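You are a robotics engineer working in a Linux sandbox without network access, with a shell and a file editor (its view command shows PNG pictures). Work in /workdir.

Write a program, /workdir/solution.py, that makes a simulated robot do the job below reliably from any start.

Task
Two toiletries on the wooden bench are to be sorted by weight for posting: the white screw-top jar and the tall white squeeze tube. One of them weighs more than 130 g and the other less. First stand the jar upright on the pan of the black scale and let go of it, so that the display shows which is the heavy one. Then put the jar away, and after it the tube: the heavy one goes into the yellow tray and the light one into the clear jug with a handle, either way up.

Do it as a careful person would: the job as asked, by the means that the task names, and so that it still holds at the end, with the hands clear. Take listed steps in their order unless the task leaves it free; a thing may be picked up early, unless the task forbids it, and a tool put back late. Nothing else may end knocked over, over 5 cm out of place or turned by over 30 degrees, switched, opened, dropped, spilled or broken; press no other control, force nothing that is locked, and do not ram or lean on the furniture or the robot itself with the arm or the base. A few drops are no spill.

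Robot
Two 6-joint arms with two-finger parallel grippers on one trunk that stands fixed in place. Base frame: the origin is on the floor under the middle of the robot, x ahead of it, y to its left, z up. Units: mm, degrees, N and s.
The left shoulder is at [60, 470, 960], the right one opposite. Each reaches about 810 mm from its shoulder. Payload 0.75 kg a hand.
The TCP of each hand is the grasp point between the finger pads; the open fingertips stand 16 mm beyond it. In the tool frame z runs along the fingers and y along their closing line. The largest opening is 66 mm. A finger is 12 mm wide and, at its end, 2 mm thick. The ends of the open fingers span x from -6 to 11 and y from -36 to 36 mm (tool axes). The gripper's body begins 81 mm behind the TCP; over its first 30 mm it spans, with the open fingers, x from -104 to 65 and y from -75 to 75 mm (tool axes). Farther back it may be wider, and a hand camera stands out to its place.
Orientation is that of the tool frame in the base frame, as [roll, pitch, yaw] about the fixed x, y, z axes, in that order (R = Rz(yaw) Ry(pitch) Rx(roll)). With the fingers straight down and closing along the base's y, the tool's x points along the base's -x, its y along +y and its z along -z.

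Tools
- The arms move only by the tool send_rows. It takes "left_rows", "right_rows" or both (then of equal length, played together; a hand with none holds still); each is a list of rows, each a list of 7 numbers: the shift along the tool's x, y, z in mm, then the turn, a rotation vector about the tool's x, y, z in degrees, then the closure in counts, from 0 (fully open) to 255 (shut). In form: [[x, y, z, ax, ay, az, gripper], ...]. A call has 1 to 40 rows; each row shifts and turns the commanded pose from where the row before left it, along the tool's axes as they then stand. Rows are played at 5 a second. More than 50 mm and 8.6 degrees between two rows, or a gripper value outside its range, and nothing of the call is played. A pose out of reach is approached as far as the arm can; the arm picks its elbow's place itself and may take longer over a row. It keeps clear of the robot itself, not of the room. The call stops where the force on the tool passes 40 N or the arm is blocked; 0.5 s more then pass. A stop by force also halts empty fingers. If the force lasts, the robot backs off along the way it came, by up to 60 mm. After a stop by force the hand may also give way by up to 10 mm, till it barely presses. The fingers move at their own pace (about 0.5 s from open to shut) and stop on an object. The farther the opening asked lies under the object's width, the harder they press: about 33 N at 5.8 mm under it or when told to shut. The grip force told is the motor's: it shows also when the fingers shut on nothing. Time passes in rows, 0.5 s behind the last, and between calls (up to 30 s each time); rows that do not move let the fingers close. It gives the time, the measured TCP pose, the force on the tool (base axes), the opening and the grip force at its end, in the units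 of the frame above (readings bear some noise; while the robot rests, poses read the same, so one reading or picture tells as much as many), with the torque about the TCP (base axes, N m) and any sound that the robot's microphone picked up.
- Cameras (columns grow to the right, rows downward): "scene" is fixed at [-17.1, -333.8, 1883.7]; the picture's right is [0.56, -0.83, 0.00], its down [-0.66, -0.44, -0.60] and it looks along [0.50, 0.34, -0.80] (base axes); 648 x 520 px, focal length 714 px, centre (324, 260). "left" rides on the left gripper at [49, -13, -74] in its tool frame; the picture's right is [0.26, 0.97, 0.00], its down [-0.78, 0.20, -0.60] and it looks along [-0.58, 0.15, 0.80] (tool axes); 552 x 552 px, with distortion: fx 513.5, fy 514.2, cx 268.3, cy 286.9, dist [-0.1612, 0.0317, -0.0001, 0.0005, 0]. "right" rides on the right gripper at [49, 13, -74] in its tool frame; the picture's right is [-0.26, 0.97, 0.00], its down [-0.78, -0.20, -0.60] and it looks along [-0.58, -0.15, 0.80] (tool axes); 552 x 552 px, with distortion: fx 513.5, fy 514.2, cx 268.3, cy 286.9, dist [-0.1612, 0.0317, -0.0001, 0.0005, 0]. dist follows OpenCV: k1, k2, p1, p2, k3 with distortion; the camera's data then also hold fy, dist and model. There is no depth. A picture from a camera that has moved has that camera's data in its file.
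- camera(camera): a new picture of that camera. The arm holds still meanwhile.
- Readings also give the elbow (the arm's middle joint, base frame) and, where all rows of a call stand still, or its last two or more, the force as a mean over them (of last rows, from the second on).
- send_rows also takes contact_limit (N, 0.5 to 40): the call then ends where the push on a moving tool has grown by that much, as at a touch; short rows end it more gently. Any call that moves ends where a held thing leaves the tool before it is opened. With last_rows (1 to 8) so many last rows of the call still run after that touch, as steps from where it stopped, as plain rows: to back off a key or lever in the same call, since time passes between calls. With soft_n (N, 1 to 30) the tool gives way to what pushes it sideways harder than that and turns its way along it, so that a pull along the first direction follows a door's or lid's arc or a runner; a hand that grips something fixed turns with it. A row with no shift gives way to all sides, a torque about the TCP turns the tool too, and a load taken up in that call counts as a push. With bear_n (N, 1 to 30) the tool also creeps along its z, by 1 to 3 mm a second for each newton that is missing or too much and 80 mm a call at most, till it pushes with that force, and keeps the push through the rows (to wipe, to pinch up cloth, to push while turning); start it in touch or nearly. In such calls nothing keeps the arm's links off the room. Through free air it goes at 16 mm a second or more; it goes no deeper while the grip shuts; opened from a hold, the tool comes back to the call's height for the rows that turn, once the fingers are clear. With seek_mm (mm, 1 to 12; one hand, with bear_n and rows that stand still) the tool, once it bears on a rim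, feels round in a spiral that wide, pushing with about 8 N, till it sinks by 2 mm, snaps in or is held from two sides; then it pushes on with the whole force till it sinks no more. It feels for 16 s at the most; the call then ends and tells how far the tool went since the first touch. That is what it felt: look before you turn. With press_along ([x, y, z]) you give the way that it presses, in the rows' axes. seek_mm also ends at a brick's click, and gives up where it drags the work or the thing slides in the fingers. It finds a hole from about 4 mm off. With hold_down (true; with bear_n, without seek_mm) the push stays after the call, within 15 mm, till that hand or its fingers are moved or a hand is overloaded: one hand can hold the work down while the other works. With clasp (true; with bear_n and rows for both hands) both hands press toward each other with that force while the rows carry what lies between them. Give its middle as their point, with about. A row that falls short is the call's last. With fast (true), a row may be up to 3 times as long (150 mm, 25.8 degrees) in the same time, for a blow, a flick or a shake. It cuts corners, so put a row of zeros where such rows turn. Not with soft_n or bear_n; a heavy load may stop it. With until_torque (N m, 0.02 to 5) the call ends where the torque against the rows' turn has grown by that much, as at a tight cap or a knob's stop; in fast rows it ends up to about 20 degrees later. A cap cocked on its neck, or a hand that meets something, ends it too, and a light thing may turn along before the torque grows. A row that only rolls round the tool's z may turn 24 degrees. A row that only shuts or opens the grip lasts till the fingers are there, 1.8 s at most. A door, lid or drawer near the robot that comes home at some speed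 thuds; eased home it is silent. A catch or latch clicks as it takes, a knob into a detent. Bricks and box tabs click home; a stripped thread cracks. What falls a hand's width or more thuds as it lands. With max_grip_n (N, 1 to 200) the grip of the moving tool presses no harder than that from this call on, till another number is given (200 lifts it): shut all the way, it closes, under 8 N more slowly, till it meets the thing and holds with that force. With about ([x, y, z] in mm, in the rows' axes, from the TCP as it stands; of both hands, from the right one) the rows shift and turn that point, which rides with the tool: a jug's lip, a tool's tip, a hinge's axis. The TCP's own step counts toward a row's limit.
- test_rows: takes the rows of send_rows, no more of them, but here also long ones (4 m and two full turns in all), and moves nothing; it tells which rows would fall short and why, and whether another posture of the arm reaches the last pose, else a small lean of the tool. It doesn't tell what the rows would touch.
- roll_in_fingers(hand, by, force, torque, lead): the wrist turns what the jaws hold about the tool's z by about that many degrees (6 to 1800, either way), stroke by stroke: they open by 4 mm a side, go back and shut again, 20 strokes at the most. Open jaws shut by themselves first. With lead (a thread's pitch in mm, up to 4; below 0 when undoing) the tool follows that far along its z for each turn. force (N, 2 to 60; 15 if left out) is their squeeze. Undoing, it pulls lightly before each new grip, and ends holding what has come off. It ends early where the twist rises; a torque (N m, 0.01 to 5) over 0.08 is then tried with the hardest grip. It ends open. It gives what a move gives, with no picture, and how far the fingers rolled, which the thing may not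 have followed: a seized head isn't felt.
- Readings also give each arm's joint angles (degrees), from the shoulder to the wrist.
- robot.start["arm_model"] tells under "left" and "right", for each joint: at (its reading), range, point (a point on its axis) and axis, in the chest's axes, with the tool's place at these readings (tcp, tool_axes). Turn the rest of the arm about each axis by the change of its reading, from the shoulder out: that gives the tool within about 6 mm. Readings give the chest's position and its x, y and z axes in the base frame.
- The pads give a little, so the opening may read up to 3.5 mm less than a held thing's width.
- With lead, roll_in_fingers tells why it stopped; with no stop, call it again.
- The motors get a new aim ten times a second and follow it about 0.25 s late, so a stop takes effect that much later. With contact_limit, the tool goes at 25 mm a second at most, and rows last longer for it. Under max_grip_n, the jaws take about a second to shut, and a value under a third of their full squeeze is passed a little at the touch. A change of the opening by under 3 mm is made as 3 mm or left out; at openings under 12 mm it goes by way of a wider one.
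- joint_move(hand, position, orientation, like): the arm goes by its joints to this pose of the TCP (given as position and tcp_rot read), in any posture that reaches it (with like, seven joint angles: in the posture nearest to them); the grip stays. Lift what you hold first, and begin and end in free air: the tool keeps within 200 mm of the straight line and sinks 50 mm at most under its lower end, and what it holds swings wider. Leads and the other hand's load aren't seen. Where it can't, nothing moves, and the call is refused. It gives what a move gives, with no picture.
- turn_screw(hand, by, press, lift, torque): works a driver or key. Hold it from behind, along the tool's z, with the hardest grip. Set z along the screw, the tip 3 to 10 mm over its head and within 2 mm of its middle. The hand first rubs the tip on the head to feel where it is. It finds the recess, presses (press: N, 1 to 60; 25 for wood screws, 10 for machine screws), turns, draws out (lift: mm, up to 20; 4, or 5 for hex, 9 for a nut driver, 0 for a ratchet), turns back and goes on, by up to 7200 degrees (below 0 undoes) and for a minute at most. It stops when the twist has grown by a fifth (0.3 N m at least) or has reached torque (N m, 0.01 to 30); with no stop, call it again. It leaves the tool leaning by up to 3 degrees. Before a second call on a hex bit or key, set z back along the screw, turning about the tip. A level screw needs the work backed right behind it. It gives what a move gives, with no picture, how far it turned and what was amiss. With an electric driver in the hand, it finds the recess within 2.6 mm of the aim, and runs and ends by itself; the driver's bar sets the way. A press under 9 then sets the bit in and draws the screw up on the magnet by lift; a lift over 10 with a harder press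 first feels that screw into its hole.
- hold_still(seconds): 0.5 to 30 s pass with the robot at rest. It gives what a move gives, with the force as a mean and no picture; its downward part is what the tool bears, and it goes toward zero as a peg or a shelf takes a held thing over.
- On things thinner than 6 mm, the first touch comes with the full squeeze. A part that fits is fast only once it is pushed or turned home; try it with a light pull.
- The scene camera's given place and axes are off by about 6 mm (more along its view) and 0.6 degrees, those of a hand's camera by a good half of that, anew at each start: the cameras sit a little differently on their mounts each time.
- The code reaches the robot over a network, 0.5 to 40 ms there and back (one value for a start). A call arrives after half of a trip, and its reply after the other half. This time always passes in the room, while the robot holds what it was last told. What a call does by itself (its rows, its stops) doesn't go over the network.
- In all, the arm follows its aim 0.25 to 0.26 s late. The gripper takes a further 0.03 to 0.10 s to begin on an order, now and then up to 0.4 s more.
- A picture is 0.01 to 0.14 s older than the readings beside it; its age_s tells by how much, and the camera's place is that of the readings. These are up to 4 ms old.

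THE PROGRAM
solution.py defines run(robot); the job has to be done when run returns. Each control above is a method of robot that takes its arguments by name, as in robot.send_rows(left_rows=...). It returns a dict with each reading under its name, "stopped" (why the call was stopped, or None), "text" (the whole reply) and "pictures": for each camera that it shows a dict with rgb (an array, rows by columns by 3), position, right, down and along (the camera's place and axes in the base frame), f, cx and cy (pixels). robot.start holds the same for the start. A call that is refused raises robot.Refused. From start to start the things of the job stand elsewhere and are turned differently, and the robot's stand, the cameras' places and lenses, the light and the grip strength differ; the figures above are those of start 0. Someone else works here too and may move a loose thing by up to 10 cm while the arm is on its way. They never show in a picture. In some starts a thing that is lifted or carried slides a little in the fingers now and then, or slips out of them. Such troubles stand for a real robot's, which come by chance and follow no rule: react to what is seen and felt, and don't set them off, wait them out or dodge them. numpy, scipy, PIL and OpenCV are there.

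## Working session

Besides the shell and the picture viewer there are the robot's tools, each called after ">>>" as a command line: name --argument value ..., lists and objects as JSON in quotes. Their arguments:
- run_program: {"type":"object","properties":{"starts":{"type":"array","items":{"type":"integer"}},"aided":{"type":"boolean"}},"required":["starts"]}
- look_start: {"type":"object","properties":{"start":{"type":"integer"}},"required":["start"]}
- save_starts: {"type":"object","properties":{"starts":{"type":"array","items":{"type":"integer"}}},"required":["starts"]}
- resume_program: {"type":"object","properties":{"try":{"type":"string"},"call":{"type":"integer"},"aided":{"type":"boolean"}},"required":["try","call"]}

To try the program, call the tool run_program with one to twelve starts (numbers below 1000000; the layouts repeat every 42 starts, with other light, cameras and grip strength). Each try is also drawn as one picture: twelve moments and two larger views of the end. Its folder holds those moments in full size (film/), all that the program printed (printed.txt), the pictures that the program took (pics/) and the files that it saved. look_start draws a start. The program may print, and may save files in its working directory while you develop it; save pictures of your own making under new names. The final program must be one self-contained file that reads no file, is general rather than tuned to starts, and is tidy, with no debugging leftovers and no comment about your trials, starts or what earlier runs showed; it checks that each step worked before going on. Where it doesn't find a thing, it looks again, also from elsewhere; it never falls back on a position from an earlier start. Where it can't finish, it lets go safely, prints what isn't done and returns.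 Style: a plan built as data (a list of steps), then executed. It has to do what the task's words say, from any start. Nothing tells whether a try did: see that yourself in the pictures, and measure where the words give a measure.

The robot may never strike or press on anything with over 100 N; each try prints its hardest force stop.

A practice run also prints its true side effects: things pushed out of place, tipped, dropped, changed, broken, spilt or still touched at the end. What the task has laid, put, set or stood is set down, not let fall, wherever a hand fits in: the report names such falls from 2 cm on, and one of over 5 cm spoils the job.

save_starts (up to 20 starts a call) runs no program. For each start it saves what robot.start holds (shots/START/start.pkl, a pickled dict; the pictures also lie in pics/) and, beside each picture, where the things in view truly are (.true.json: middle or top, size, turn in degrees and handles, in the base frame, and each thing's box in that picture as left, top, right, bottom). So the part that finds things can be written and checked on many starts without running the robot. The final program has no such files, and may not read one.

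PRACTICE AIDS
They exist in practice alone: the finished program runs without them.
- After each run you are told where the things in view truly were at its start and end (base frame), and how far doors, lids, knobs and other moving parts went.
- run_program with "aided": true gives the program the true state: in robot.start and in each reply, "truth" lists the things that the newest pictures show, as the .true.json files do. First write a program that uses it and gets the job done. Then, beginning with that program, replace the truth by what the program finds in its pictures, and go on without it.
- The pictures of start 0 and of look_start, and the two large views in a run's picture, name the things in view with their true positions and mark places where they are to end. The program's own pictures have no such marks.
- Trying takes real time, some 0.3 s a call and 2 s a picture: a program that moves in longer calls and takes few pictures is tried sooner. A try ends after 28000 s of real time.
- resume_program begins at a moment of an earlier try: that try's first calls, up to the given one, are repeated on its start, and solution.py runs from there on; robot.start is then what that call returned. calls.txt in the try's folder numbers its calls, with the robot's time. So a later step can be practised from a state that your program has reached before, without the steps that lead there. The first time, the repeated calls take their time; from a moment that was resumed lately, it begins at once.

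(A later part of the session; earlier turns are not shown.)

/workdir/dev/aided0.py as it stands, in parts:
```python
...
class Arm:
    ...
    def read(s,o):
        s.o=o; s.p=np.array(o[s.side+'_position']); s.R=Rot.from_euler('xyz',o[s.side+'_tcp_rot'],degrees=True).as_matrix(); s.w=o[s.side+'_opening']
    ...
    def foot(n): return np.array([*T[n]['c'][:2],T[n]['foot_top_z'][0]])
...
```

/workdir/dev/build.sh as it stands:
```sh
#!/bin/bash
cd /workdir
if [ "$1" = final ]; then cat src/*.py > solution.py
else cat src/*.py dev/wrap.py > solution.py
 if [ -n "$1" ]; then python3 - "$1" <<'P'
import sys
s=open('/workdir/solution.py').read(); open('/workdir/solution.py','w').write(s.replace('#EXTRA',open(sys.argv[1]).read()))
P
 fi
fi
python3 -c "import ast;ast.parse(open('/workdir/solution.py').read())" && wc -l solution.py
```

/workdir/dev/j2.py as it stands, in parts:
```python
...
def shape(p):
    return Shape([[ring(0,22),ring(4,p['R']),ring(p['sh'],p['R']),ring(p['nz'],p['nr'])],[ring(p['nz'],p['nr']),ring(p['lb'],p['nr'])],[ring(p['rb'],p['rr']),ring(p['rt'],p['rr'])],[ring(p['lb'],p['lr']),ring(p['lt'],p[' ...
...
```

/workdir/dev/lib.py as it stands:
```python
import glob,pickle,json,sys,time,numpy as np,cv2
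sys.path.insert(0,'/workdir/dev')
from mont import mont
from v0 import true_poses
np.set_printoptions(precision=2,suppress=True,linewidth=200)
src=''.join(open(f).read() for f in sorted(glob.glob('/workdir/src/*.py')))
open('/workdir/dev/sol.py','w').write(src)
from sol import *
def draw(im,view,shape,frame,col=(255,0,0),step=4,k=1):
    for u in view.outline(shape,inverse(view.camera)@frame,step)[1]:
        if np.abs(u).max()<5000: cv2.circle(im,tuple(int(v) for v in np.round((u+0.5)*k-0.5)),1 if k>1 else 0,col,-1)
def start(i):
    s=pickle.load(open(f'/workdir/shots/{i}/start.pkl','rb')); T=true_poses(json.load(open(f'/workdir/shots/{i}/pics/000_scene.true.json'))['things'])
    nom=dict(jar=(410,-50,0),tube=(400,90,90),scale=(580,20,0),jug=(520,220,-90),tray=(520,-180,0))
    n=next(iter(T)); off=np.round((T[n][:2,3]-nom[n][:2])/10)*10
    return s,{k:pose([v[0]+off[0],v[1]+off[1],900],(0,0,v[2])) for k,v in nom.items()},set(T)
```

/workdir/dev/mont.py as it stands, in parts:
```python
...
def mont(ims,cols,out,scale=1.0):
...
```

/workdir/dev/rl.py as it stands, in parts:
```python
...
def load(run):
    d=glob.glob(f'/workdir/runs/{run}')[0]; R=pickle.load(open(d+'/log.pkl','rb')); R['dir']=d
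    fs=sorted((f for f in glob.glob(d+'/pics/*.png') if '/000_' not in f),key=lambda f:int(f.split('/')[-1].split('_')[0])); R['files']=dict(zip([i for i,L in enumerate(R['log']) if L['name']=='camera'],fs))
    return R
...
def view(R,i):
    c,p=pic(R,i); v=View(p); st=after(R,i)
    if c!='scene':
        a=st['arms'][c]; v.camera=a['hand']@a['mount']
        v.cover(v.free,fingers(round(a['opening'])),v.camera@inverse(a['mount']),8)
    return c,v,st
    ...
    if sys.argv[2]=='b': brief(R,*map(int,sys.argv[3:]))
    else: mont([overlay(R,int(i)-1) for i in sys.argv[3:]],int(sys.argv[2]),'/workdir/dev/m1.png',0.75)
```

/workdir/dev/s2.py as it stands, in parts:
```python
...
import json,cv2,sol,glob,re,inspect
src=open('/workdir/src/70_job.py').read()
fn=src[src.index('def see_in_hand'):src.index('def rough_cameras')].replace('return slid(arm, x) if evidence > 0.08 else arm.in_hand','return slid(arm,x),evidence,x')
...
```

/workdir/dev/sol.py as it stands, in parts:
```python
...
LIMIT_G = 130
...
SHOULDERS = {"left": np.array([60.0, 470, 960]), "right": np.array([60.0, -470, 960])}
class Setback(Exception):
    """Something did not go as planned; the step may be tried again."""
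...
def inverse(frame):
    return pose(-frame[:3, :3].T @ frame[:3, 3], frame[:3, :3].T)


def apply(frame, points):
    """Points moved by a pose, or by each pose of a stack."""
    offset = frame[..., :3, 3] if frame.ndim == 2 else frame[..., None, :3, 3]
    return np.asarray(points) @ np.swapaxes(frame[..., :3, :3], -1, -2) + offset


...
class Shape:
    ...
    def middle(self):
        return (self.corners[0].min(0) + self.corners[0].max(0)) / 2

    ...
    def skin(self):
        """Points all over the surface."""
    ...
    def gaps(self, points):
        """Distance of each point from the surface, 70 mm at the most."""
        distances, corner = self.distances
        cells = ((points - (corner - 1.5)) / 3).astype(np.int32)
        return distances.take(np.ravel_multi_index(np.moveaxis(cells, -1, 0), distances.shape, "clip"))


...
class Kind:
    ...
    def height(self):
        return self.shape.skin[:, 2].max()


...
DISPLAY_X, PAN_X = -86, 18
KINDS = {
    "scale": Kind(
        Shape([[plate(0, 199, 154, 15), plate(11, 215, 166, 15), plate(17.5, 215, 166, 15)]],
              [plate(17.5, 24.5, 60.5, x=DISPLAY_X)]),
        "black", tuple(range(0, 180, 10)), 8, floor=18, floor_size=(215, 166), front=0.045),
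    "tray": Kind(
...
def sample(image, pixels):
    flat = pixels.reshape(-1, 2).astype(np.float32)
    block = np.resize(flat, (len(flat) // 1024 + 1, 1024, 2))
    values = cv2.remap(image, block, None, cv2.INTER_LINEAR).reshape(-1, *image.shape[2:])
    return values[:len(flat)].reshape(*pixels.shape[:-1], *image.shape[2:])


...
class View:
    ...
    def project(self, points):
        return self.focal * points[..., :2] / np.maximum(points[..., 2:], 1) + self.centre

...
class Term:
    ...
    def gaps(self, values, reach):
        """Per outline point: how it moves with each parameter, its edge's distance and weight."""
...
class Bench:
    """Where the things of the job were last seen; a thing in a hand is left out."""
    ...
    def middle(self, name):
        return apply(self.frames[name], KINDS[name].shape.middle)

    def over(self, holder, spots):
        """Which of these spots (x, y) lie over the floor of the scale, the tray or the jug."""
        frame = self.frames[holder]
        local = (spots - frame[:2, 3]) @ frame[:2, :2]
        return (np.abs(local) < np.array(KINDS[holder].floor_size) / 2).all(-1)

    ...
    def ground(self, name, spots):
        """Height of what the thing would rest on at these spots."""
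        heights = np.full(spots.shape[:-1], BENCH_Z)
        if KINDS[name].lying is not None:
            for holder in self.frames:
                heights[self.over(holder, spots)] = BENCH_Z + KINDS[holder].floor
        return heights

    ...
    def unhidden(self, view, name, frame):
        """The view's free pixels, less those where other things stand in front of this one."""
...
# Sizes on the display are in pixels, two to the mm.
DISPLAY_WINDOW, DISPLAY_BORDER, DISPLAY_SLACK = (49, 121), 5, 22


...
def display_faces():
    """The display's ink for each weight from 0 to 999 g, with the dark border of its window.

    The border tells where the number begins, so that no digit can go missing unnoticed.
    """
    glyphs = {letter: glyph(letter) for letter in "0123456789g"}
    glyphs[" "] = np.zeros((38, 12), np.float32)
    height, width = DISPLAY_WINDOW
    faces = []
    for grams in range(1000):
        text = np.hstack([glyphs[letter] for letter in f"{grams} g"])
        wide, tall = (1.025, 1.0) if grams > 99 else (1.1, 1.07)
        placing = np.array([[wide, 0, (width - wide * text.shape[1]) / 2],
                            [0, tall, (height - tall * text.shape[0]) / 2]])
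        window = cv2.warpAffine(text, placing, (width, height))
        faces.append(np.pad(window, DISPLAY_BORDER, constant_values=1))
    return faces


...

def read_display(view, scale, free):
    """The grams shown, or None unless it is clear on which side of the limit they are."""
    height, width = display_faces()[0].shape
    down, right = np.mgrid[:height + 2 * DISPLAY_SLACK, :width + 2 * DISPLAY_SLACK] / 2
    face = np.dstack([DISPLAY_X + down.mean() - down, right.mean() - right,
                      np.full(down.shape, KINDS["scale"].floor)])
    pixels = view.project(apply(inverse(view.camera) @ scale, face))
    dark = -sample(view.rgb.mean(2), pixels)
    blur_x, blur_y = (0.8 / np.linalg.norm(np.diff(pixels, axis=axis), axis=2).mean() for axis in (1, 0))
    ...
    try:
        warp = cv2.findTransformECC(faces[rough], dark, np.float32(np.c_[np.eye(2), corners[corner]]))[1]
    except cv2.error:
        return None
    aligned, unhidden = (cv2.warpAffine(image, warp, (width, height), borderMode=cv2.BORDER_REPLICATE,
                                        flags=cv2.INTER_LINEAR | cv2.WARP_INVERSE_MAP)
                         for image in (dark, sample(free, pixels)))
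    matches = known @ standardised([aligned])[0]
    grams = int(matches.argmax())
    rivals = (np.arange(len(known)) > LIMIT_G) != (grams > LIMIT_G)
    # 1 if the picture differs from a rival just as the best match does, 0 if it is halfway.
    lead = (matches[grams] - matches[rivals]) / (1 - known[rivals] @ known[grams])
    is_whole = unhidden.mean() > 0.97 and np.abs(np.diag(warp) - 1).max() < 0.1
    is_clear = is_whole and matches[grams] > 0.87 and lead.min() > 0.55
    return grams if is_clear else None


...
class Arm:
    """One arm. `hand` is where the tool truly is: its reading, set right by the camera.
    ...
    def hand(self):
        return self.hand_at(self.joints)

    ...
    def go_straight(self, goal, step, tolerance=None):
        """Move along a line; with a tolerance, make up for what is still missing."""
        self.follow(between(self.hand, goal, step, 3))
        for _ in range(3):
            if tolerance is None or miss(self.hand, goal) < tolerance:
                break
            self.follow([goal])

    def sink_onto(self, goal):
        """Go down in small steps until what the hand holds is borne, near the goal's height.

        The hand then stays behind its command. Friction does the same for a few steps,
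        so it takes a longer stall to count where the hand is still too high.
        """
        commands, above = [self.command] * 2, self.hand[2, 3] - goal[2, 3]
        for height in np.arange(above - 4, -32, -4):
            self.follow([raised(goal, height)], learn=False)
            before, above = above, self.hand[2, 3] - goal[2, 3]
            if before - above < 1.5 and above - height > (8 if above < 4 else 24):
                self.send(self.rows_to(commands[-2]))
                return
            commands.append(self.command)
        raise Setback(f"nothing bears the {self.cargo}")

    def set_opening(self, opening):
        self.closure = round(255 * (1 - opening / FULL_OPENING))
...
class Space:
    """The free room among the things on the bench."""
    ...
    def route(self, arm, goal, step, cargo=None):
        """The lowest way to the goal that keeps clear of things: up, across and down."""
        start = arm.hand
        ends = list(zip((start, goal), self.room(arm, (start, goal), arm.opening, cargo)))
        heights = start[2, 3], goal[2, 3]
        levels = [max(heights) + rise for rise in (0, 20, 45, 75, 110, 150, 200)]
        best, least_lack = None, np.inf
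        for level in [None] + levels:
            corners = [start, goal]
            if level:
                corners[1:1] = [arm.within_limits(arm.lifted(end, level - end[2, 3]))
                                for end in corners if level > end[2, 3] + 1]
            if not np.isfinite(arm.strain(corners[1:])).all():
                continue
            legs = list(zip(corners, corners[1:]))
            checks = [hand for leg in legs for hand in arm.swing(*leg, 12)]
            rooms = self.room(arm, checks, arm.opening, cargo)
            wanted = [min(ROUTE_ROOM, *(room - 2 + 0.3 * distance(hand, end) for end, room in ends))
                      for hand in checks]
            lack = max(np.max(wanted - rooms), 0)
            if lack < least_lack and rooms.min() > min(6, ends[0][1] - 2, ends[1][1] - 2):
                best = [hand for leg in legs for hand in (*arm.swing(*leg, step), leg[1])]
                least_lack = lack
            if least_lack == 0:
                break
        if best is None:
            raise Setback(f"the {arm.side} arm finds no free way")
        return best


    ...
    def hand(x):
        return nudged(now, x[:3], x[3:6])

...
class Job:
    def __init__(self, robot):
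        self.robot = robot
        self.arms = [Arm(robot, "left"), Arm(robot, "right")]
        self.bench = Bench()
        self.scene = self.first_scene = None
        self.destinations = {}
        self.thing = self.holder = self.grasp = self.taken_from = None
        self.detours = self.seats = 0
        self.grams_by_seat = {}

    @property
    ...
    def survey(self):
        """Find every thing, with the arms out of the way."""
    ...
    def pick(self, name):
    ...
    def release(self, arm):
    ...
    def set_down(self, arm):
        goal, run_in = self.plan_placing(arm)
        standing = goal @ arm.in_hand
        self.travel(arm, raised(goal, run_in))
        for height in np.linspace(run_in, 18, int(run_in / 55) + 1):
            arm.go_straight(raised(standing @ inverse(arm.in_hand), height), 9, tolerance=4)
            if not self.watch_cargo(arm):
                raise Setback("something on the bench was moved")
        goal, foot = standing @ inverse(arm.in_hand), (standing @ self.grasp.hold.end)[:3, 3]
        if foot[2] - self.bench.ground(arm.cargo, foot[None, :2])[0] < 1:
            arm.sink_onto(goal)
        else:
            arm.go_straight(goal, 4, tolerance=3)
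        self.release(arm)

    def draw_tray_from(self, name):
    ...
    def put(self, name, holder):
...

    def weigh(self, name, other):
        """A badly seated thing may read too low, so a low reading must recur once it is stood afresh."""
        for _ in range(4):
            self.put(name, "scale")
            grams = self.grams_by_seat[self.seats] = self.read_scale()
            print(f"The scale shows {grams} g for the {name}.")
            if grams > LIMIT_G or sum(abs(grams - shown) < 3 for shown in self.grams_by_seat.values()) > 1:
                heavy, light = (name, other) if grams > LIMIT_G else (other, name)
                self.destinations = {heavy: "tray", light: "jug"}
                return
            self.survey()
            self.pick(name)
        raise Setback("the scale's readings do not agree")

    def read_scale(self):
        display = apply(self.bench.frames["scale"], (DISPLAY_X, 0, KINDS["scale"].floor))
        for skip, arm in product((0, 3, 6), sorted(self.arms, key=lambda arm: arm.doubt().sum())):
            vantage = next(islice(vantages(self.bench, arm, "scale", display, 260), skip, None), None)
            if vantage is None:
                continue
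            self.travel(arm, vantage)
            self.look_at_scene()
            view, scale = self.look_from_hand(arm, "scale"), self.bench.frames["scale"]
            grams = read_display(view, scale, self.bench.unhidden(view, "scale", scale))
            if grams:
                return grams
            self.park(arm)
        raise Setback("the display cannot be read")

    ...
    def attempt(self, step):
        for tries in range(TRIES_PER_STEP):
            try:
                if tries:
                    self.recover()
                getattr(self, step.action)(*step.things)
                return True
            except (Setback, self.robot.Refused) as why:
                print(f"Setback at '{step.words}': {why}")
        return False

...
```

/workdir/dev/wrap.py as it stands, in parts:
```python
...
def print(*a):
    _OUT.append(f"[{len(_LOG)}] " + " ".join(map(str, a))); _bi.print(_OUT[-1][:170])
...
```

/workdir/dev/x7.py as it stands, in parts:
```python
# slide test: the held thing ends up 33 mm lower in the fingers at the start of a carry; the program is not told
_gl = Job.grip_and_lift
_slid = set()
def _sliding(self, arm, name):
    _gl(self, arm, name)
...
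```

```bash
cd /workdir/dev && cat > s4.py <<'E'
from rl import *
import sol
class Rb: pass
def arm_of(R,side,st):
    r=Rb(); r.start=R['start']; a=sol.Arm.__new__(sol.Arm); a.side=side; a.shoulder=SHOULDERS[side]
    for k in ('offsets','slack','reading','opening','cargo','in_hand'): setattr(a,k,st[k])
    return a
for d in sorted(glob.glob('/workdir/runs/'+sys.argv[1])):
    R=load(d.split('/')[-1]); out=[]
    for i,l in enumerate(R['log']):
        if l['name']=='send_rows' and l['where'][-3:]==['set_down','travel','follow'] or (l['name']=='send_rows' and l['where'][-4:-1]==['set_down','travel','follow']):
            if R['log'][i-1]['where']==l['where']: continue
            s=[k for k in l['args'] if k.endswith('_rows')][0][:-5]; a=arm_of(R,s,l['state']['arms'][s])
            j=i+1
            while j<len(R['log']) and R['log'][j]['name']!='camera': j+=1
            if l['reply']['stopped']: continue
            goal=R['log'][j]['state']['arms'][s]['hand']; B=Bench(); B.frames=l['state']['frames']
            cargo=apply(a.in_hand,KINDS[a.cargo].shape.skin[::5]); t=f"{a.cargo[0]}{(goal@a.in_hand)[2,3]-900:.0f}:"
            for mode in sys.argv[2:]:
                if mode=='new': way=sol.Space(B).route(a,goal,18,cargo)
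                else: way=sol.Space(B).route(a,goal,18,np.vstack([cargo,cargo-float(mode)*a.hand[2,:3]]))
                P=apply(np.array(way),cargo); z=P[...,2].min(1)-900
                # clearance straight down to the edges that are crossed
                cl=min([dz for dz in range(0,72,2) if B.gaps(P[(np.linalg.norm((P.mean(1)-P[-1].mean(0))[:,:2],axis=1)>12)&(np.linalg.norm((P.mean(1)-P[0].mean(0))[:,:2],axis=1)>12)]-(0,0,dz)).min()<2],default=99)
                t+=f" {z.max():.0f}/{cl}"
            out.append(t)
    print(d.split('/')[-1][9:],' | '.join(out))
E
cd .. && cat src/*.py > dev/sol.py && cd dev && python3 s4.py '026*' 0 16
```

```text
112 j42: 62/38 62/38 | j26: 70/48 70/48 | j160: 206/24 235/54 | t61: 81/40 81/40
113 j38: 113/34 148/68 | j61: 106/44 106/44 | t146: 166/32 191/60
114 j40: 48/24 71/44 | j62: 68/30 90/50 | t149: 149/24 169/44
115 j38: 64/42 64/42 | j61: 81/30 106/56 | t148: 168/38 193/64
116 j42: 117/62 117/62 | j60: 80/34 105/60 | t149: 169/38 194/64
117 j38: 64/42 64/42 | j61: 81/40 81/40 | t146: 166/36 191/62
118 j39: 64/42 64/42 | j63: 65/26 86/46 | t145: 165/36 190/60
119 j38: 62/40 62/40 | j163: 363/99 363/99 | t63: 63/24 83/42
120 j40: 52/24 74/50 | j63: 65/26 86/46 | t152: 152/26 172/46
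121 j38: 57/36 82/62 | j59: 79/36 104/60 | t144: 164/34 189/62
122 j43: 62/34 87/60 | j61: 80/38 105/62 | t149: 169/40 169/40
123 j39: 63/42 63/42 | j63: 68/28 88/48 | t150: 170/40 170/40
```

```bash
cd /workdir && sed -i 's/for rise in (0, 20, 45, 75, 110, 150, 200)\]/for rise in (0, 10, 20, 32, 45, 60, 80, 110, 150, 200)]/' src/60_plan.py && cat src/*.py > dev/sol.py && cd dev && time python3 s4.py '026*' 0 14 && python3 s4.py '033*' 0 14
```

```text
112 j42: 52/28 62/38 | j26: 70/48 70/48 | j160: 206/24 220/40 | t61: 71/32 81/40
113 j38: 118/40 118/40 | j61: 93/32 106/44 | t146: 166/32 178/46
114 j40: 48/24 61/34 | j62: 68/30 80/40 | t149: 149/24 169/44
115 j38: 54/32 64/42 | j61: 81/30 93/42 | t148: 158/28 168/38
116 j42: 122/68 122/68 | j60: 70/24 92/46 | t149: 159/28 169/38
117 j38: 54/32 64/42 | j61: 71/30 81/40 | t146: 156/26 178/48
118 j39: 54/32 64/42 | j63: 65/26 86/46 | t145: 155/24 177/46
119 j38: 52/30 62/40 | j163: 363/99 363/99 | t63: 63/24 83/42
120 j40: 52/24 64/40 | j63: 65/26 76/36 | t152: 152/26 172/46
121 j38: 47/26 57/36 | j59: 69/26 91/48 | t144: 154/24 176/46
122 j43: 52/24 74/46 | j61: 70/28 80/38 | t149: 159/28 169/40
123 j39: 53/32 63/42 | j63: 68/28 79/40 | t150: 160/30 170/40
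125 j223: 201/99 201/99 | j40: 84/28 99/42 | j222: 200/26 200/99 | j58: 118/40 118/40 | t144: 164/32 176/46
126 j51: 53/26 61/36 | j61: 66/26 79/38 | t146: 156/32 166/42
129 j52: 97/48 97/48 | j210: 190/99 190/99 | j61: 71/30 81/40 | t147: 157/30 167/40
136 j51: 55/34 65/44 | j59: 62/22 83/44 | t145: 155/26 177/48
real	0m7.204s
user	0m7.009s
sys	0m0.120s
```

```bash
cd /workdir && sed 's/^_SLIDE = .*/_SLIDE = {("jar", "scale")}\nSLIDE_ROOM = 0/' dev/x7.py > dev/x8.py && dev/build.sh /workdir/dev/x8.py
```

```text
1964 solution.py
```

>>> run_program --starts '[136,120,114,121]'

```text
start 136: the program ran to its end; ended at 350 s after 249 calls; force stops 0; side effects: none; picture: runs/034_start136/film.png
truly, at the start (base frame, mm): vitamin jar middle [410.0, -50.0, 951.0], turned 90.0 degrees; dosing scale pan top [598.0, 20.0, 918.0], turned -90.0 degrees; pocket finds tray inside top [520.0, -180.0, 904.0], turned -180.0 degrees; hand cream tube middle [400.0, 90.0, 990.0], turned 90.0 degrees; measuring jug middle [520.0, 198.0, 963.0], turned 90.0 degrees; door key middle [340.0, 460.0, 901.0], turned 130.0 degrees; coin middle [340.0, 520.0, 901.0], turned 90.0 degrees; coat button middle [340.0, 590.0, 902.0], turned 90.0 degrees; sorting bench right drawer middle [499.0, 437.0, 781.0], slid to 0.0 (shut 0.0, open 336.0); ultraviolet steriliser start button middle [662.0, 390.0, 918.0], slid to -0.0 (shut 0.0, open 3.0); pocket finds tray middle [520.0, -180.0, 920.0], turned -180.0 degrees; toothbrush middle [564.0, 732.0, 906.0], turned -158.0 degrees
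truly, at the end (base frame, mm): vitamin jar middle [522.0, -182.0, 955.0], turned 76.0 degrees; dosing scale pan top [607.0, 22.0, 918.0], turned -87.0 degrees; pocket finds tray inside top [520.0, -180.0, 904.0], turned -180.0 degrees; hand cream tube middle [522.0, 224.0, 994.0], turned 151.0 degrees; measuring jug middle [520.0, 198.0, 963.0], turned 90.0 degrees; coat button middle [340.0, 590.0, 902.0], turned 90.0 degrees; coin middle [340.0, 520.0, 901.0], turned 90.0 degrees; clothes peg middle [328.0, 899.0, 905.0], turned 101.0 degrees; clothes peg jaw middle [338.0, 899.0, 905.0], turned to -0.0 degrees (shut 0.0, open 20.0); door key middle [340.0, 460.0, 901.0], turned 130.0 degrees; clothes peg jaw middle [338.0, 999.0, 905.0], turned to -0.0 degrees (shut 0.0, open 20.0)
truly, parts that move: sorting bench right drawer slides from 0 (shut) to 336 (open) mm: 0 at the start, 0 to 0 on the way, 0 at the end; ultraviolet steriliser start button slides from 0 (shut) to 3 (open) mm: -0 at the start, -0 to -0 on the way, -0 at the end; clothes peg jaw turns from 0 (shut) to 20 (open) degrees: -0 at the start, -0 to -0 on the way, -0 at the end; clothes peg jaw turns from 0 (shut) to 20 (open) degrees: -0 at the start, -0 to -0 on the way, -0 at the end; dosing scale tare button slides from 0 (shut) to 2 (open) mm: -0 at the start, -0 to -0 on the way, -0 at the end; sorting bench far right drawer slides from 0 (shut) to 336 (open) mm: 0 at the start, 0 to 0 on the way, 0 at the end; clothes peg jaw turns from 0 (shut) to 20 (open) degrees: -0 at the start, -0 to -0 on the way, -0 at the end; travel soap case lid turns from 0 (shut) to 120 (open) degrees: -0 at the start, -0 to -0 on the way, -0 at the end
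[25] Setback at 'stand the jar on the scale': the jar slid in the fingers
[57] SLID jar 42.9
[78] Setback at 'stand the jar on the scale': the jar hangs askew in the fingers
[153] The scale shows 161 g for the jar.
[170] Setback at 'put the jar away': the right arm stopped in row 5 (right hand): the held thing left the tool; the commanded pose is now the measured one
[249] Done: the jar is in the tray, the tube is in the jug

start 120: the program ran to its end; ended at 146 s after 170 calls; force stops 0; side effects: vitamin jar/cap is still touched; picture: runs/034_start120/film.png
truly, at the start (base frame, mm): vitamin jar middle [410.0, -100.0, 951.0], turned 90.0 degrees; dosing scale pan top [598.0, -30.0, 918.0], turned -90.0 degrees; pocket finds tray inside top [520.0, -230.0, 904.0], turned -180.0 degrees; hand cream tube middle [400.0, 40.0, 990.0], turned 90.0 degrees; measuring jug middle [520.0, 148.0, 963.0], turned 90.0 degrees; coin middle [340.0, 470.0, 901.0], turned 90.0 degrees; door key middle [340.0, 410.0, 901.0], turned 130.0 degrees; coat button middle [340.0, 540.0, 902.0], turned 90.0 degrees; vitamin jar lid middle [410.0, -100.0, 998.0], turned 90.0 degrees; dosing scale tare button middle [494.0, -85.0, 919.0], slid to -0.0 (shut 0.0, open 2.0); pocket finds tray middle [520.0, -230.0, 920.0], turned -180.0 degrees; toothbrush middle [564.0, 682.0, 906.0], turned -158.0 degrees; sorting bench right drawer middle [499.0, 387.0, 781.0], slid to 0.0 (shut 0.0, open 336.0)
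truly, at the end (base frame, mm): vitamin jar middle [389.0, -134.0, 932.0], turned 131.0 degrees; dosing scale pan top [609.0, -27.0, 918.0], turned -85.0 degrees; pocket finds tray inside top [520.0, -230.0, 904.0], turned -180.0 degrees; hand cream tube middle [400.0, 40.0, 990.0], turned 90.0 degrees; measuring jug middle [520.0, 148.0, 963.0], turned 90.0 degrees; vitamin jar lid middle [417.0, -97.0, 939.0], turned 131.0 degrees; dosing scale tare button middle [510.0, -91.0, 919.0], slid to -0.0 (shut 0.0, open 2.0); pocket finds tray middle [520.0, -230.0, 920.0], turned -180.0 degrees; dosing scale middle [591.0, -29.0, 909.0], turned -85.0 degrees; sorting bench far right drawer middle [499.0, -183.0, 781.0], slid to 0.0 (shut 0.0, open 336.0); coat button middle [340.0, 540.0, 902.0], turned 90.0 degrees; coin middle [340.0, 470.0, 901.0], turned 90.0 degrees; travel soap case lid middle [719.0, -330.0, 932.0], turned to -0.0 degrees (shut 0.0, open 120.0); travel soap case middle [720.0, -330.0, 911.0], turned -90.0 degrees; door key middle [340.0, 410.0, 901.0], turned 130.0 degrees
truly, parts that move: dosing scale tare button slides from 0 (shut) to 2 (open) mm: -0 at the start, -0 to -0 on the way, -0 at the end; sorting bench right drawer slides from 0 (shut) to 336 (open) mm: 0 at the start, 0 to 0 on the way, 0 at the end; sorting bench far right drawer slides from 0 (shut) to 336 (open) mm: 0 at the start, 0 to 0 on the way, 0 at the end; travel soap case lid turns from 0 (shut) to 120 (open) degrees: -0 at the start, -0 to -0 on the way, -0 at the end; hand vacuum power button slides from 0 (shut) to 2 (open) mm: -0 at the start, -0 to -0 on the way, -0 at the end
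[40] SLID jar 42.5
[62] Setback at 'stand the jar on the scale': nothing bears the jar
[71] Setback at 'stand the jar on the scale': nothing bears the jar
[82] Setback at 'stand the jar on the scale': nothing bears the jar
[93] Setback at 'stand the jar on the scale': nothing bears the jar
[104] Setback at 'stand the jar on the scale': nothing bears the jar
[115] Setback at 'stand the jar on the scale': nothing bears the jar
[126] Setback at 'stand the jar on the scale': nothing bears the jar
[137] Setback at 'stand the jar on the scale': nothing bears the jar
[148] Setback at letting go: nothing bears the jar
[159] Setback at letting go: nothing bears the jar
[170] Setback at letting go: nothing bears the jar
[170] Not done: stand the jar on the scale; read the jar's weight; put the jar away; put the tube away; see that both are where they belong

start 114: the program ran to its end; ended at 143 s after 168 calls; force stops 0; side effects: vitamin jar/cap is still touched; picture: runs/034_start114/film.png
truly, at the start (base frame, mm): vitamin jar middle [410.0, -150.0, 951.0], turned 90.0 degrees; dosing scale pan top [598.0, -80.0, 918.0], turned -90.0 degrees; pocket finds tray inside top [520.0, -280.0, 904.0], turned -180.0 degrees; hand cream tube middle [400.0, -10.0, 990.0], turned 90.0 degrees; measuring jug middle [520.0, 98.0, 963.0], turned 90.0 degrees; coat button middle [340.0, 490.0, 902.0], turned 90.0 degrees; coin middle [340.0, 420.0, 901.0], turned 90.0 degrees; door key middle [340.0, 360.0, 901.0], turned 130.0 degrees; vitamin jar lid middle [410.0, -150.0, 998.0], turned 90.0 degrees; pocket finds tray middle [520.0, -280.0, 920.0], turned -180.0 degrees; toothbrush middle [564.0, 632.0, 906.0], turned -158.0 degrees; hot towel cabinet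 power button middle [637.0, 640.0, 927.0], slid to -0.0 (shut 0.0, open 3.0); sorting bench right drawer middle [499.0, 337.0, 781.0], slid to 0.0 (shut 0.0, open 336.0)
truly, at the end (base frame, mm): vitamin jar middle [390.0, -176.0, 930.0], turned 129.0 degrees; dosing scale pan top [604.0, -79.0, 918.0], turned -88.0 degrees; pocket finds tray inside top [520.0, -280.0, 904.0], turned -180.0 degrees; hand cream tube middle [400.0, -10.0, 990.0], turned 90.0 degrees; measuring jug middle [520.0, 98.0, 963.0], turned 90.0 degrees; vitamin jar lid middle [418.0, -138.0, 935.0], turned 129.0 degrees; dosing scale tare button middle [502.0, -138.0, 919.0], slid to -0.0 (shut 0.0, open 2.0); pocket finds tray middle [520.0, -280.0, 920.0], turned -180.0 degrees; dosing scale middle [586.0, -80.0, 909.0], turned -88.0 degrees; coat button middle [340.0, 490.0, 902.0], turned 90.0 degrees; travel soap case lid middle [719.0, -380.0, 932.0], turned to -0.0 degrees (shut 0.0, open 120.0); travel soap case middle [720.0, -380.0, 911.0], turned -90.0 degrees; coin middle [340.0, 420.0, 901.0], turned 90.0 degrees; door key middle [340.0, 360.0, 901.0], turned 130.0 degrees
truly, parts that move: hot towel cabinet power button slides from 0 (shut) to 3 (open) mm: -0 at the start, -0 to -0 on the way, -0 at the end; sorting bench right drawer slides from 0 (shut) to 336 (open) mm: 0 at the start, 0 to 0 on the way, 0 at the end; dosing scale tare button slides from 0 (shut) to 2 (open) mm: -0 at the start, -0 to -0 on the way, -0 at the end; sorting bench far right drawer slides from 0 (shut) to 336 (open) mm: 0 at the start, 0 to 0 on the way, 0 at the end; travel soap case lid turns from 0 (shut) to 120 (open) degrees: -0 at the start, -0 to -0 on the way, -0 at the end;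 mending chest elastic drawer slides from 0 (shut) to 125 (open) mm: 0 at the start, 0 to 0 on the way, 0 at the end; mending chest ribbon drawer slides from 0 (shut) to 125 (open) mm: 0 at the start, 0 to 0 on the way, 0 at the end; ultraviolet steriliser start button slides from 0 (shut) to 3 (open) mm: -0 at the start, -0 to -0 on the way, -0 at the end
[35] SLID jar 43.5
[57] Setback at 'stand the jar on the scale': nothing bears the jar
[69] Setback at 'stand the jar on the scale': nothing bears the jar
[81] Setback at 'stand the jar on the scale': nothing bears the jar
[92] Setback at 'stand the jar on the scale': nothing bears the jar
[103] Setback at 'stand the jar on the scale': nothing bears the jar
[114] Setback at 'stand the jar on the scale': nothing bears the jar
[125] Setback at 'stand the jar on the scale': nothing bears the jar
[136] Setback at 'stand the jar on the scale': nothing bears the jar
[147] Setback at letting go: nothing bears the jar
[157] Setback at letting go: nothing bears the jar
[168] Setback at letting go: nothing bears the jar
[168] Not done: stand the jar on the scale; read the jar's weight; put the jar away; put the tube away; see that both are where they belong

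start 121: the program ran to its end; ended at 249 s after 180 calls; force stops 0; side effects: none; picture: runs/034_start121/film.png
truly, at the start (base frame, mm): vitamin jar middle [410.0, -50.0, 951.0], turned 90.0 degrees; dosing scale pan top [598.0, 20.0, 918.0], turned -90.0 degrees; pocket finds tray inside top [520.0, -180.0, 904.0], turned -180.0 degrees; hand cream tube middle [400.0, 90.0, 990.0], turned 90.0 degrees; measuring jug middle [520.0, 198.0, 963.0], turned 90.0 degrees; door key middle [340.0, 460.0, 901.0], turned 130.0 degrees; coin middle [340.0, 520.0, 901.0], turned 90.0 degrees; coat button middle [340.0, 590.0, 902.0], turned 90.0 degrees; sorting bench right drawer middle [499.0, 437.0, 781.0], slid to 0.0 (shut 0.0, open 336.0); ultraviolet steriliser start button middle [662.0, 390.0, 918.0], slid to -0.0 (shut 0.0, open 3.0); pocket finds tray middle [520.0, -180.0, 920.0], turned -180.0 degrees; toothbrush middle [564.0, 732.0, 906.0], turned -158.0 degrees
truly, at the end (base frame, mm): vitamin jar middle [612.0, 217.0, 955.0], turned 112.0 degrees; dosing scale pan top [598.0, 20.0, 918.0], turned -90.0 degrees; pocket finds tray inside top [520.0, -180.0, 904.0], turned 180.0 degrees; hand cream tube middle [521.0, -178.0, 994.0], turned 41.0 degrees; measuring jug middle [614.0, 194.0, 963.0], turned 92.0 degrees
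truly, parts that move: sorting bench right drawer slides from 0 (shut) to 336 (open) mm: 0 at the start, 0 to 0 on the way, 0 at the end; ultraviolet steriliser start button slides from 0 (shut) to 3 (open) mm: -0 at the start, -0 to -0 on the way, -0 at the end; dosing scale tare button slides from 0 (shut) to 2 (open) mm: -0 at the start, -0 to -0 on the way, -0 at the end; sorting bench far right drawer slides from 0 (shut) to 336 (open) mm: 0 at the start, 0 to 0 on the way, 0 at the end; travel soap case lid turns from 0 (shut) to 120 (open) degrees: -0 at the start, -0 to -0 on the way, -0 at the end; hand vacuum power button slides from 0 (shut) to 2 (open) mm: -0 at the start, -0 to -0 on the way, -0 at the end; mending chest elastic drawer slides from 0 (shut) to 125 (open) mm: 0 at the start, 0 to 0 on the way, 0 at the end; mending chest ribbon drawer slides from 0 (shut) to 125 (open) mm: 0 at the start, 0 to 0 on the way, 0 at the end
[35] SLID jar 42.5
[58] The scale shows 84 g for the jar.
[100] The scale shows 84 g for the jar.
[180] Done: the tube is in the tray, the jar is in the jug
```

```bash
cd /workdir/dev && python3 rl.py 034_start121 b 33 60 | grep -v sink_onto | cut -c1-110; python3 - <<'E'
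from rl import *
R=load('034_start121'); print([(i+1,l['args']['camera'][0],l['where'][-2] if len(l['where'])>1 else '') for i,l in enumerate(R['log']) if l['name']=='camera' and i<130 and l['args']['camera']=='scene'])
E
```

```text
33 r pick/_sliding/go_straight/follow 1 t41 [ 409  -66 1001] F11 w65.5 
34 r pick/_sliding/go_straight/follow 1 t42 [410 -65 996] F16 w65.5 
35 r pick/_sliding/set_opening 2 t44 [410 -66 996] F15 w42.5 
36 r set_down/travel/follow 15 t47 [ 561  -27 1014] F26 w42.5 
37 r set_down/go_straight/follow 2 t48 [ 564  -26 1014] F19 w42.5 
38 r set_down/go_straight/follow 1 t49 [ 563  -28 1014] F20 w42.5 
39 r set_down/go_straight/follow 1 t50 [ 562  -30 1014] F31 w42.5 
40 r set_down/go_straight/follow 1 t50 [ 560  -30 1014] F18 w42.5 
41 scene  
42 right [ 559.  -29. 1014.] 
47 r set_down/release/set_opening 2 t56 [ 555  -36 1010] F24 w65.9 
48 r release/withdraw/go_straight/follow 8 t58 [ 499  -85 1073] F24 w65.9 
49 r survey/park/travel/follow 29 t65 [ 145 -703 1152] F16 w65.9 
50 scene  
51 scene  
52 r read_scale/travel/follow 27 t71 [380 -94 993] F19 w65.9 
53 scene  
54 right [382. -95. 992.] 
55 r read_scale/park/travel/follow 26 t78 [ 145 -704 1150] F14 w65.9 
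56 l read_scale/travel/follow 24 t83 [ 408  143 1070] F23 w65.9 
57 scene  
58 left [ 403.  132. 1073.] 
59 l survey/park/travel/follow 23 t89 [ 178  672 1155] F16 w65.9 
60 scene  
[(3, 's', 'look_at_scene'), (4, 's', 'look_at_scene'), (6, 's', 'look_at_scene'), (9, 's', 'look_at_scene'), (17, 's', 'look_at_scene'), (41, 's', 'look_at_scene'), (50, 's', 'look_at_scene'), (51, 's', 'look_at_scene'), (53, 's', 'look_at_scene'), (57, 's', 'look_at_scene'), (60, 's', 'look_at_scene'), (62, 's', 'look_at_scene'), (65, 's', 'look_at_scene'), (75, 's', 'look_at_scene'), (79, 's', 'look_at_scene'), (93, 's', 'look_at_scene'), (95, 's', 'look_at_scene'), (99, 's', 'look_at_scene'), (102, 's', 'look_at_scene'), (104, 's', 'look_at_scene'), (107, 's', 'look_at_scene'), (117, 's', 'look_at_scene'), (121, 's', 'look_at_scene'), (124, 's', 'look_at_scene'), (127, 's', 'look_at_scene')]
```

```bash
cd /workdir/dev && cat > s5.py <<'E'
from rl import *
R=load(sys.argv[1]); ims=[]
for k in map(int,sys.argv[2:]):
    c,v,st=view(R,k-1); down,right=np.mgrid[:200,:300]/2
    face=np.dstack([DISPLAY_X+down.mean()-down+15,right.mean()-right,np.full(down.shape,18.)])
    im=sample(v.rgb,v.project(apply(inverse(v.camera)@st['frames']['scale'],face))).astype(np.uint8).copy()
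    cv2.putText(im,f'{k}{c[0]}',(3,18),0,0.6,(255,0,0),2); ims.append(im)
mont(ims,4,'/workdir/dev/m1.png',0.9)
E
python3 s5.py 034_start121 4 17 50 54 58 79 93 100 104 124 127 117
```

```text
(no output)
```

View /workdir/dev/m1.png

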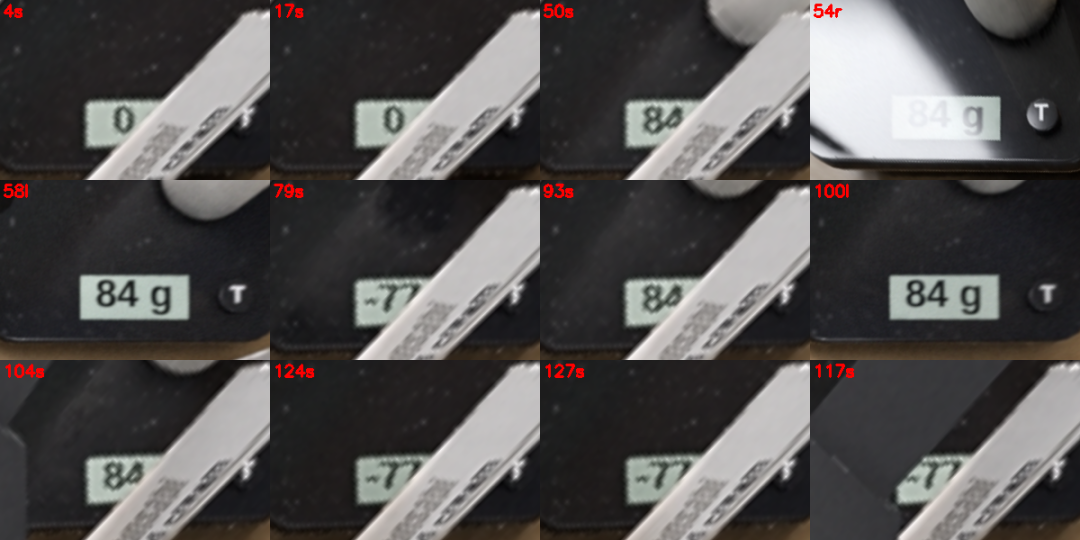

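```bash
cd /workdir/dev && python3 - <<'E'
from rl import *
R=load('026_start119'); print([(i+1,l['args']['camera'][0],l['where'][-3] if len(l['where'])>2 else '') for i,l in enumerate(R['log']) if l['name']=='camera' and i<125]); print(R['out'])
E
python3 s5.py 026_start119 $(python3 - <<'E'
from rl import *
R=load('026_start119'); print(*[i+1 for i,l in enumerate(R['log']) if l['name']=='camera' and l['args']['camera']=='scene'][3:19])
E
)
```

```text
[(3, 's', 'survey'), (4, 's', 'survey'), (6, 's', 'inspect'), (7, 'r', 'inspect'), (9, 's', 'pick'), (10, 'r', 'aim'), (13, 'r', 'aim'), (15, 'r', 'aim'), (18, 's', 'watch_cargo'), (19, 'r', 'watch_cargo'), (22, 's', 'watch_cargo'), (23, 'r', 'watch_cargo'), (36, 's', 'survey'), (37, 's', 'survey'), (39, 's', 'read_scale'), (40, 'r', 'read_scale'), (43, 's', 'read_scale'), (44, 'l', 'read_scale'), (46, 's', 'survey'), (48, 's', 'inspect'), (49, 'l', 'inspect'), (51, 's', 'pick'), (52, 'l', 'aim'), (54, 'l', 'aim'), (56, 'l', 'aim'), (63, 's', 'survey'), (65, 's', 'inspect'), (66, 'l', 'inspect'), (68, 's', 'pick'), (69, 'l', 'aim'), (71, 'l', 'aim'), (73, 'l', 'aim'), (76, 's', 'watch_cargo'), (77, 'l', 'watch_cargo'), (81, 's', 'watch_cargo'), (82, 'l', 'watch_cargo'), (84, 's', 'watch_cargo'), (85, 'l', 'watch_cargo'), (87, 's', 'watch_cargo'), (88, 'l', 'watch_cargo'), (98, 's', 'survey'), (99, 's', 'survey'), (101, 's', 'inspect'), (102, 'r', 'inspect'), (104, 's', 'pick'), (105, 'r', 'aim'), (108, 'r', 'aim'), (111, 'r', 'aim'), (114, 's', 'watch_cargo'), (115, 'r', 'watch_cargo'), (118, 's', 'watch_cargo'), (119, 'r', 'watch_cargo'), (121, 's', 'watch_cargo'), (122, 'r', 'watch_cargo')]
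['[44] The jar weighs 119 g.', "[58] Setback at 'put the jar away': the left arm stopped in row 5 (left hand): the held thing left the tool; the commanded pose is now the measured one", '[137] Done: the tube is in the tray, the jar is in the jug']
```

View /workdir/dev/m1.png

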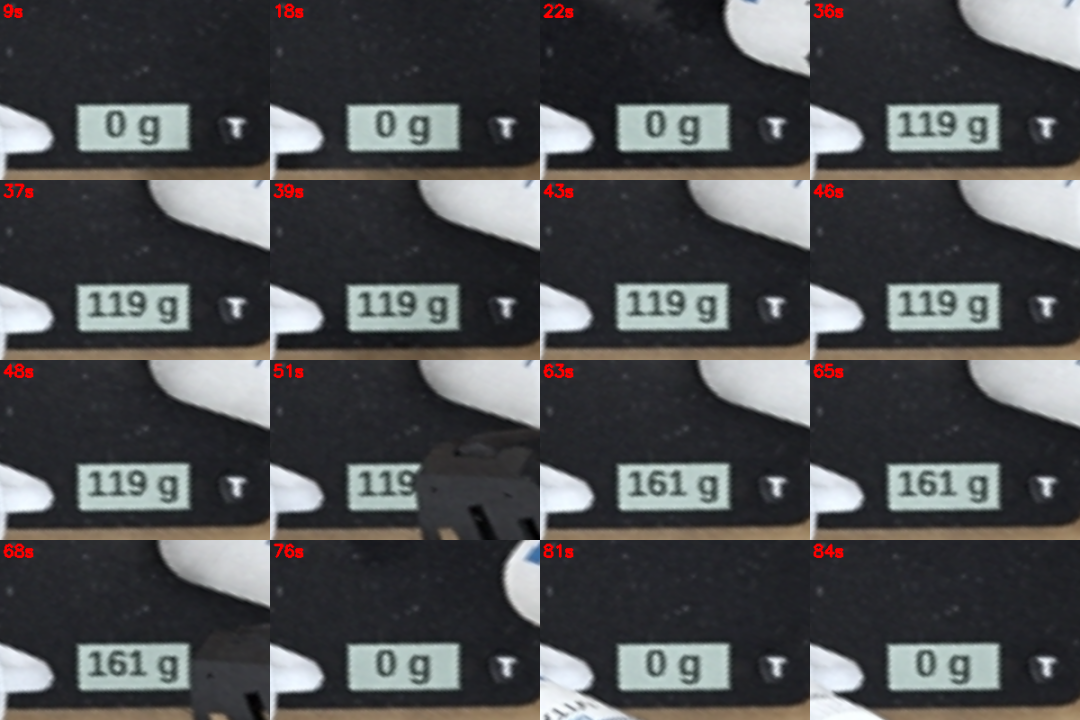

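```bash
cd /workdir && python3 - <<'E'
def sub(f,a,b):
    s=open(f).read(); assert s.count(a)==1,(f,a); open(f,'w').write(s.replace(a,b))
f='src/50_arm.py'
sub(f,'''        """Go down in small steps until what the hand holds is borne, near the goal's height.

''','''        """Go down in small steps and tell whether what the hand holds is borne near the goal's height.

''')
sub(f,'''                return
            commands.append(self.command)
        raise Setback(f"nothing bears the {self.cargo}")
''','''                return True
            commands.append(self.command)
        return False
''')
f='src/70_job.py'
sub(f,'''        if foot[2] - self.bench.ground(arm.cargo, foot[None, :2])[0] < 1:
            arm.sink_onto(goal)
        else:
            arm.go_straight(goal, 4, tolerance=3)
        self.release(arm)
''','''        if foot[2] - self.bench.ground(arm.cargo, foot[None, :2])[0] >= 1:
            arm.go_straight(goal, 4, tolerance=3)
        elif not arm.sink_onto(goal):
            raise Setback(f"nothing bears the {arm.cargo}")
        self.release(arm)
''')
sub(f,'''        self.grams_by_seat = {}
''','''        self.shown_by_seat, self.shown_empty = {}, None
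''')
s=open(f).read()
a=s.index('    def weigh('); b=s.index('    def read_scale(')
s=s[:a]+'''    def weigh(self, name, other):
        """A low reading counts only if it recurs with the thing stood afresh and the empty scale is read."""
        for _ in range(4):
            self.put(name, "scale")
            empty = self.shown_empty or 0
            shown = self.shown_by_seat[self.seats] = self.read_scale(empty + LIMIT_G)
            print(f"The scale shows {shown} g with the {name}.")
            is_heavy = shown - empty > LIMIT_G
            recurs = sum(abs(shown - earlier) < 3 for earlier in self.shown_by_seat.values()) > 1
            if is_heavy or (recurs and self.shown_empty is not None):
                heavy, light = (name, other) if is_heavy else (other, name)
                self.destinations = {heavy: "tray", light: "jug"}
                return
            self.set_aside(name)
            self.shown_empty = self.read_scale(shown - LIMIT_G - 1)
            print(f"The scale shows {self.shown_empty} g without it.")
        raise Setback("the scale's readings do not agree")

    def set_aside(self, name):
        self.thing = None
        self.survey()
        self.pick(name)
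        self.set_down(self.carrier)
        self.survey()
        if self.bench.over("scale", self.bench.middle(name)[:2]):
            raise Setback(f"the {name} is still on the scale")

'''+s[b:]
open(f,'w').write(s)
sub(f,'def read_scale(self):','def read_scale(self, limit):')
sub(f,'''self.bench.unhidden(view, "scale", scale))
            if grams:
''','''self.bench.unhidden(view, "scale", scale), limit)
            if grams is not None:
''')
f='src/45_display.py'
sub(f,'''DISPLAY_WINDOW, DISPLAY_BORDER, DISPLAY_SLACK = (49, 121), 5, 22
''','''DISPLAY_WINDOW, DISPLAY_BORDER, DISPLAY_SLACK, WIDEST_TEXT = (49, 121), 5, 22, 102.5
DISPLAY_GRAMS = np.arange(-400, 600)
''')
sub(f,'''for each weight from 0 to 999 g, with the dark border''','''for each weight, with the dark border''')
sub(f,'''    glyphs[" "] = np.zeros((38, 12), np.float32)
''','''    glyphs[" "], glyphs["-"] = np.zeros((2, 38, 12), np.float32)
    glyphs["-"][16:21, 1:11] = 1
''')
sub(f,'''    for grams in range(1000):
''','''    for grams in DISPLAY_GRAMS:
''')
sub(f,'''        wide, tall = (1.025, 1.0) if grams > 99 else (1.1, 1.07)
''','''        wide = min(1.1, WIDEST_TEXT / text.shape[1])
        tall = wide / 1.025
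''')
sub(f,'def read_display(view, scale, free):','def read_display(view, scale, free, limit):')
sub(f,'''    grams = int(matches.argmax())
    rivals = (np.arange(len(known)) > LIMIT_G) != (grams > LIMIT_G)
''','''    best = matches.argmax()
    rivals = (DISPLAY_GRAMS > limit) != (DISPLAY_GRAMS[best] > limit)
''')
sub(f,'''    lead = (matches[grams] - matches[rivals]) / (1 - known[rivals] @ known[grams])
''','''    lead = (matches[best] - matches[rivals]) / (1 - known[rivals] @ known[best])
''')
sub(f,'''    is_clear = is_whole and matches[grams] > 0.87 and lead.min() > 0.55
    return grams if is_clear else None
''','''    is_clear = is_whole and matches[best] > 0.87 and (lead > 0.55).all()
    return int(DISPLAY_GRAMS[best]) if is_clear else None
''')
E
cat src/*.py > dev/sol.py; awk 'length>110{print FNR": "length}' dev/sol.py; cat dev/dt.py; cat dev/lib.py | head -12
```

```text
from rl import *
import multiprocessing as mp, collections, inspect, sol
cv2.setNumThreads(1)
D=pickle.load(open('ds.pkl','rb'))
exec(inspect.getsource(read_display).replace('return grams if is_clear else None','return grams,is_clear,round(float(matches[grams]),3),round(float(lead.min()),2),round(float(unhidden.mean()),2),np.round(warp[:,2]-DISPLAY_SLACK),np.round(np.diag(warp),2)'))
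SH=float(sys.argv[1]); KK=sys.argv[2].split(',')
def one(k):
    name,i,g,kind=D[k]; R=load(name); c,v,st=view(R,i); b=Bench(); b.frames=st['frames']; sc=b.frames['scale']
    rng=np.random.default_rng(k+int(SH*1000)); f=sc@pose((rng.uniform(-SH,SH)/2,rng.choice((-SH,SH)),0),(0,0,rng.normal(0,SH/6)))
    return (name,i+1,g,kind,read_display(v,f,b.unhidden(v,'scale',sc)))
if __name__=='__main__':
    with mp.Pool(2) as P: R=P.map(one,[k for k in range(len(D)) if D[k][3] in KK],4)
    pickle.dump(R,open('dt.pkl','wb'))
    C=collections.Counter((r[3],r[2],None if not r[4] or not r[4][1] else r[4][0]) for r in R); print(sorted(C.items(),key=str))
    print('wrong side, best first:'); W=[r for r in R if r[4] and (r[4][0]>130)!=(r[2]>130)]
    for r in sorted(W,key=lambda r:-r[4][2])[:5]: print('  ',*r)
    ok=[r[4] for r in R if r[4] and r[4][0]==r[2]]; print('right: match pct',np.percentile([o[2] for o in ok],(5,15,30,50,90)),'lead',np.percentile([o[3] for o in ok],(5,15,30,50,90)),'shift',np.percentile([abs(o[5]).max() for o in ok],(50,90,100)))
import glob,pickle,json,sys,time,numpy as np,cv2
sys.path.insert(0,'/workdir/dev')
from mont import mont
from v0 import true_poses
np.set_printoptions(precision=2,suppress=True,linewidth=200)
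src=''.join(open(f).read() for f in sorted(glob.glob('/workdir/src/*.py')))
open('/workdir/dev/sol.py','w').write(src)
from sol import *
def draw(im,view,shape,frame,col=(255,0,0),step=4,k=1):
    for u in view.outline(shape,inverse(view.camera)@frame,step)[1]:
        if np.abs(u).max()<5000: cv2.circle(im,tuple(int(v) for v in np.round((u+0.5)*k-0.5)),1 if k>1 else 0,col,-1)
def start(i):
```

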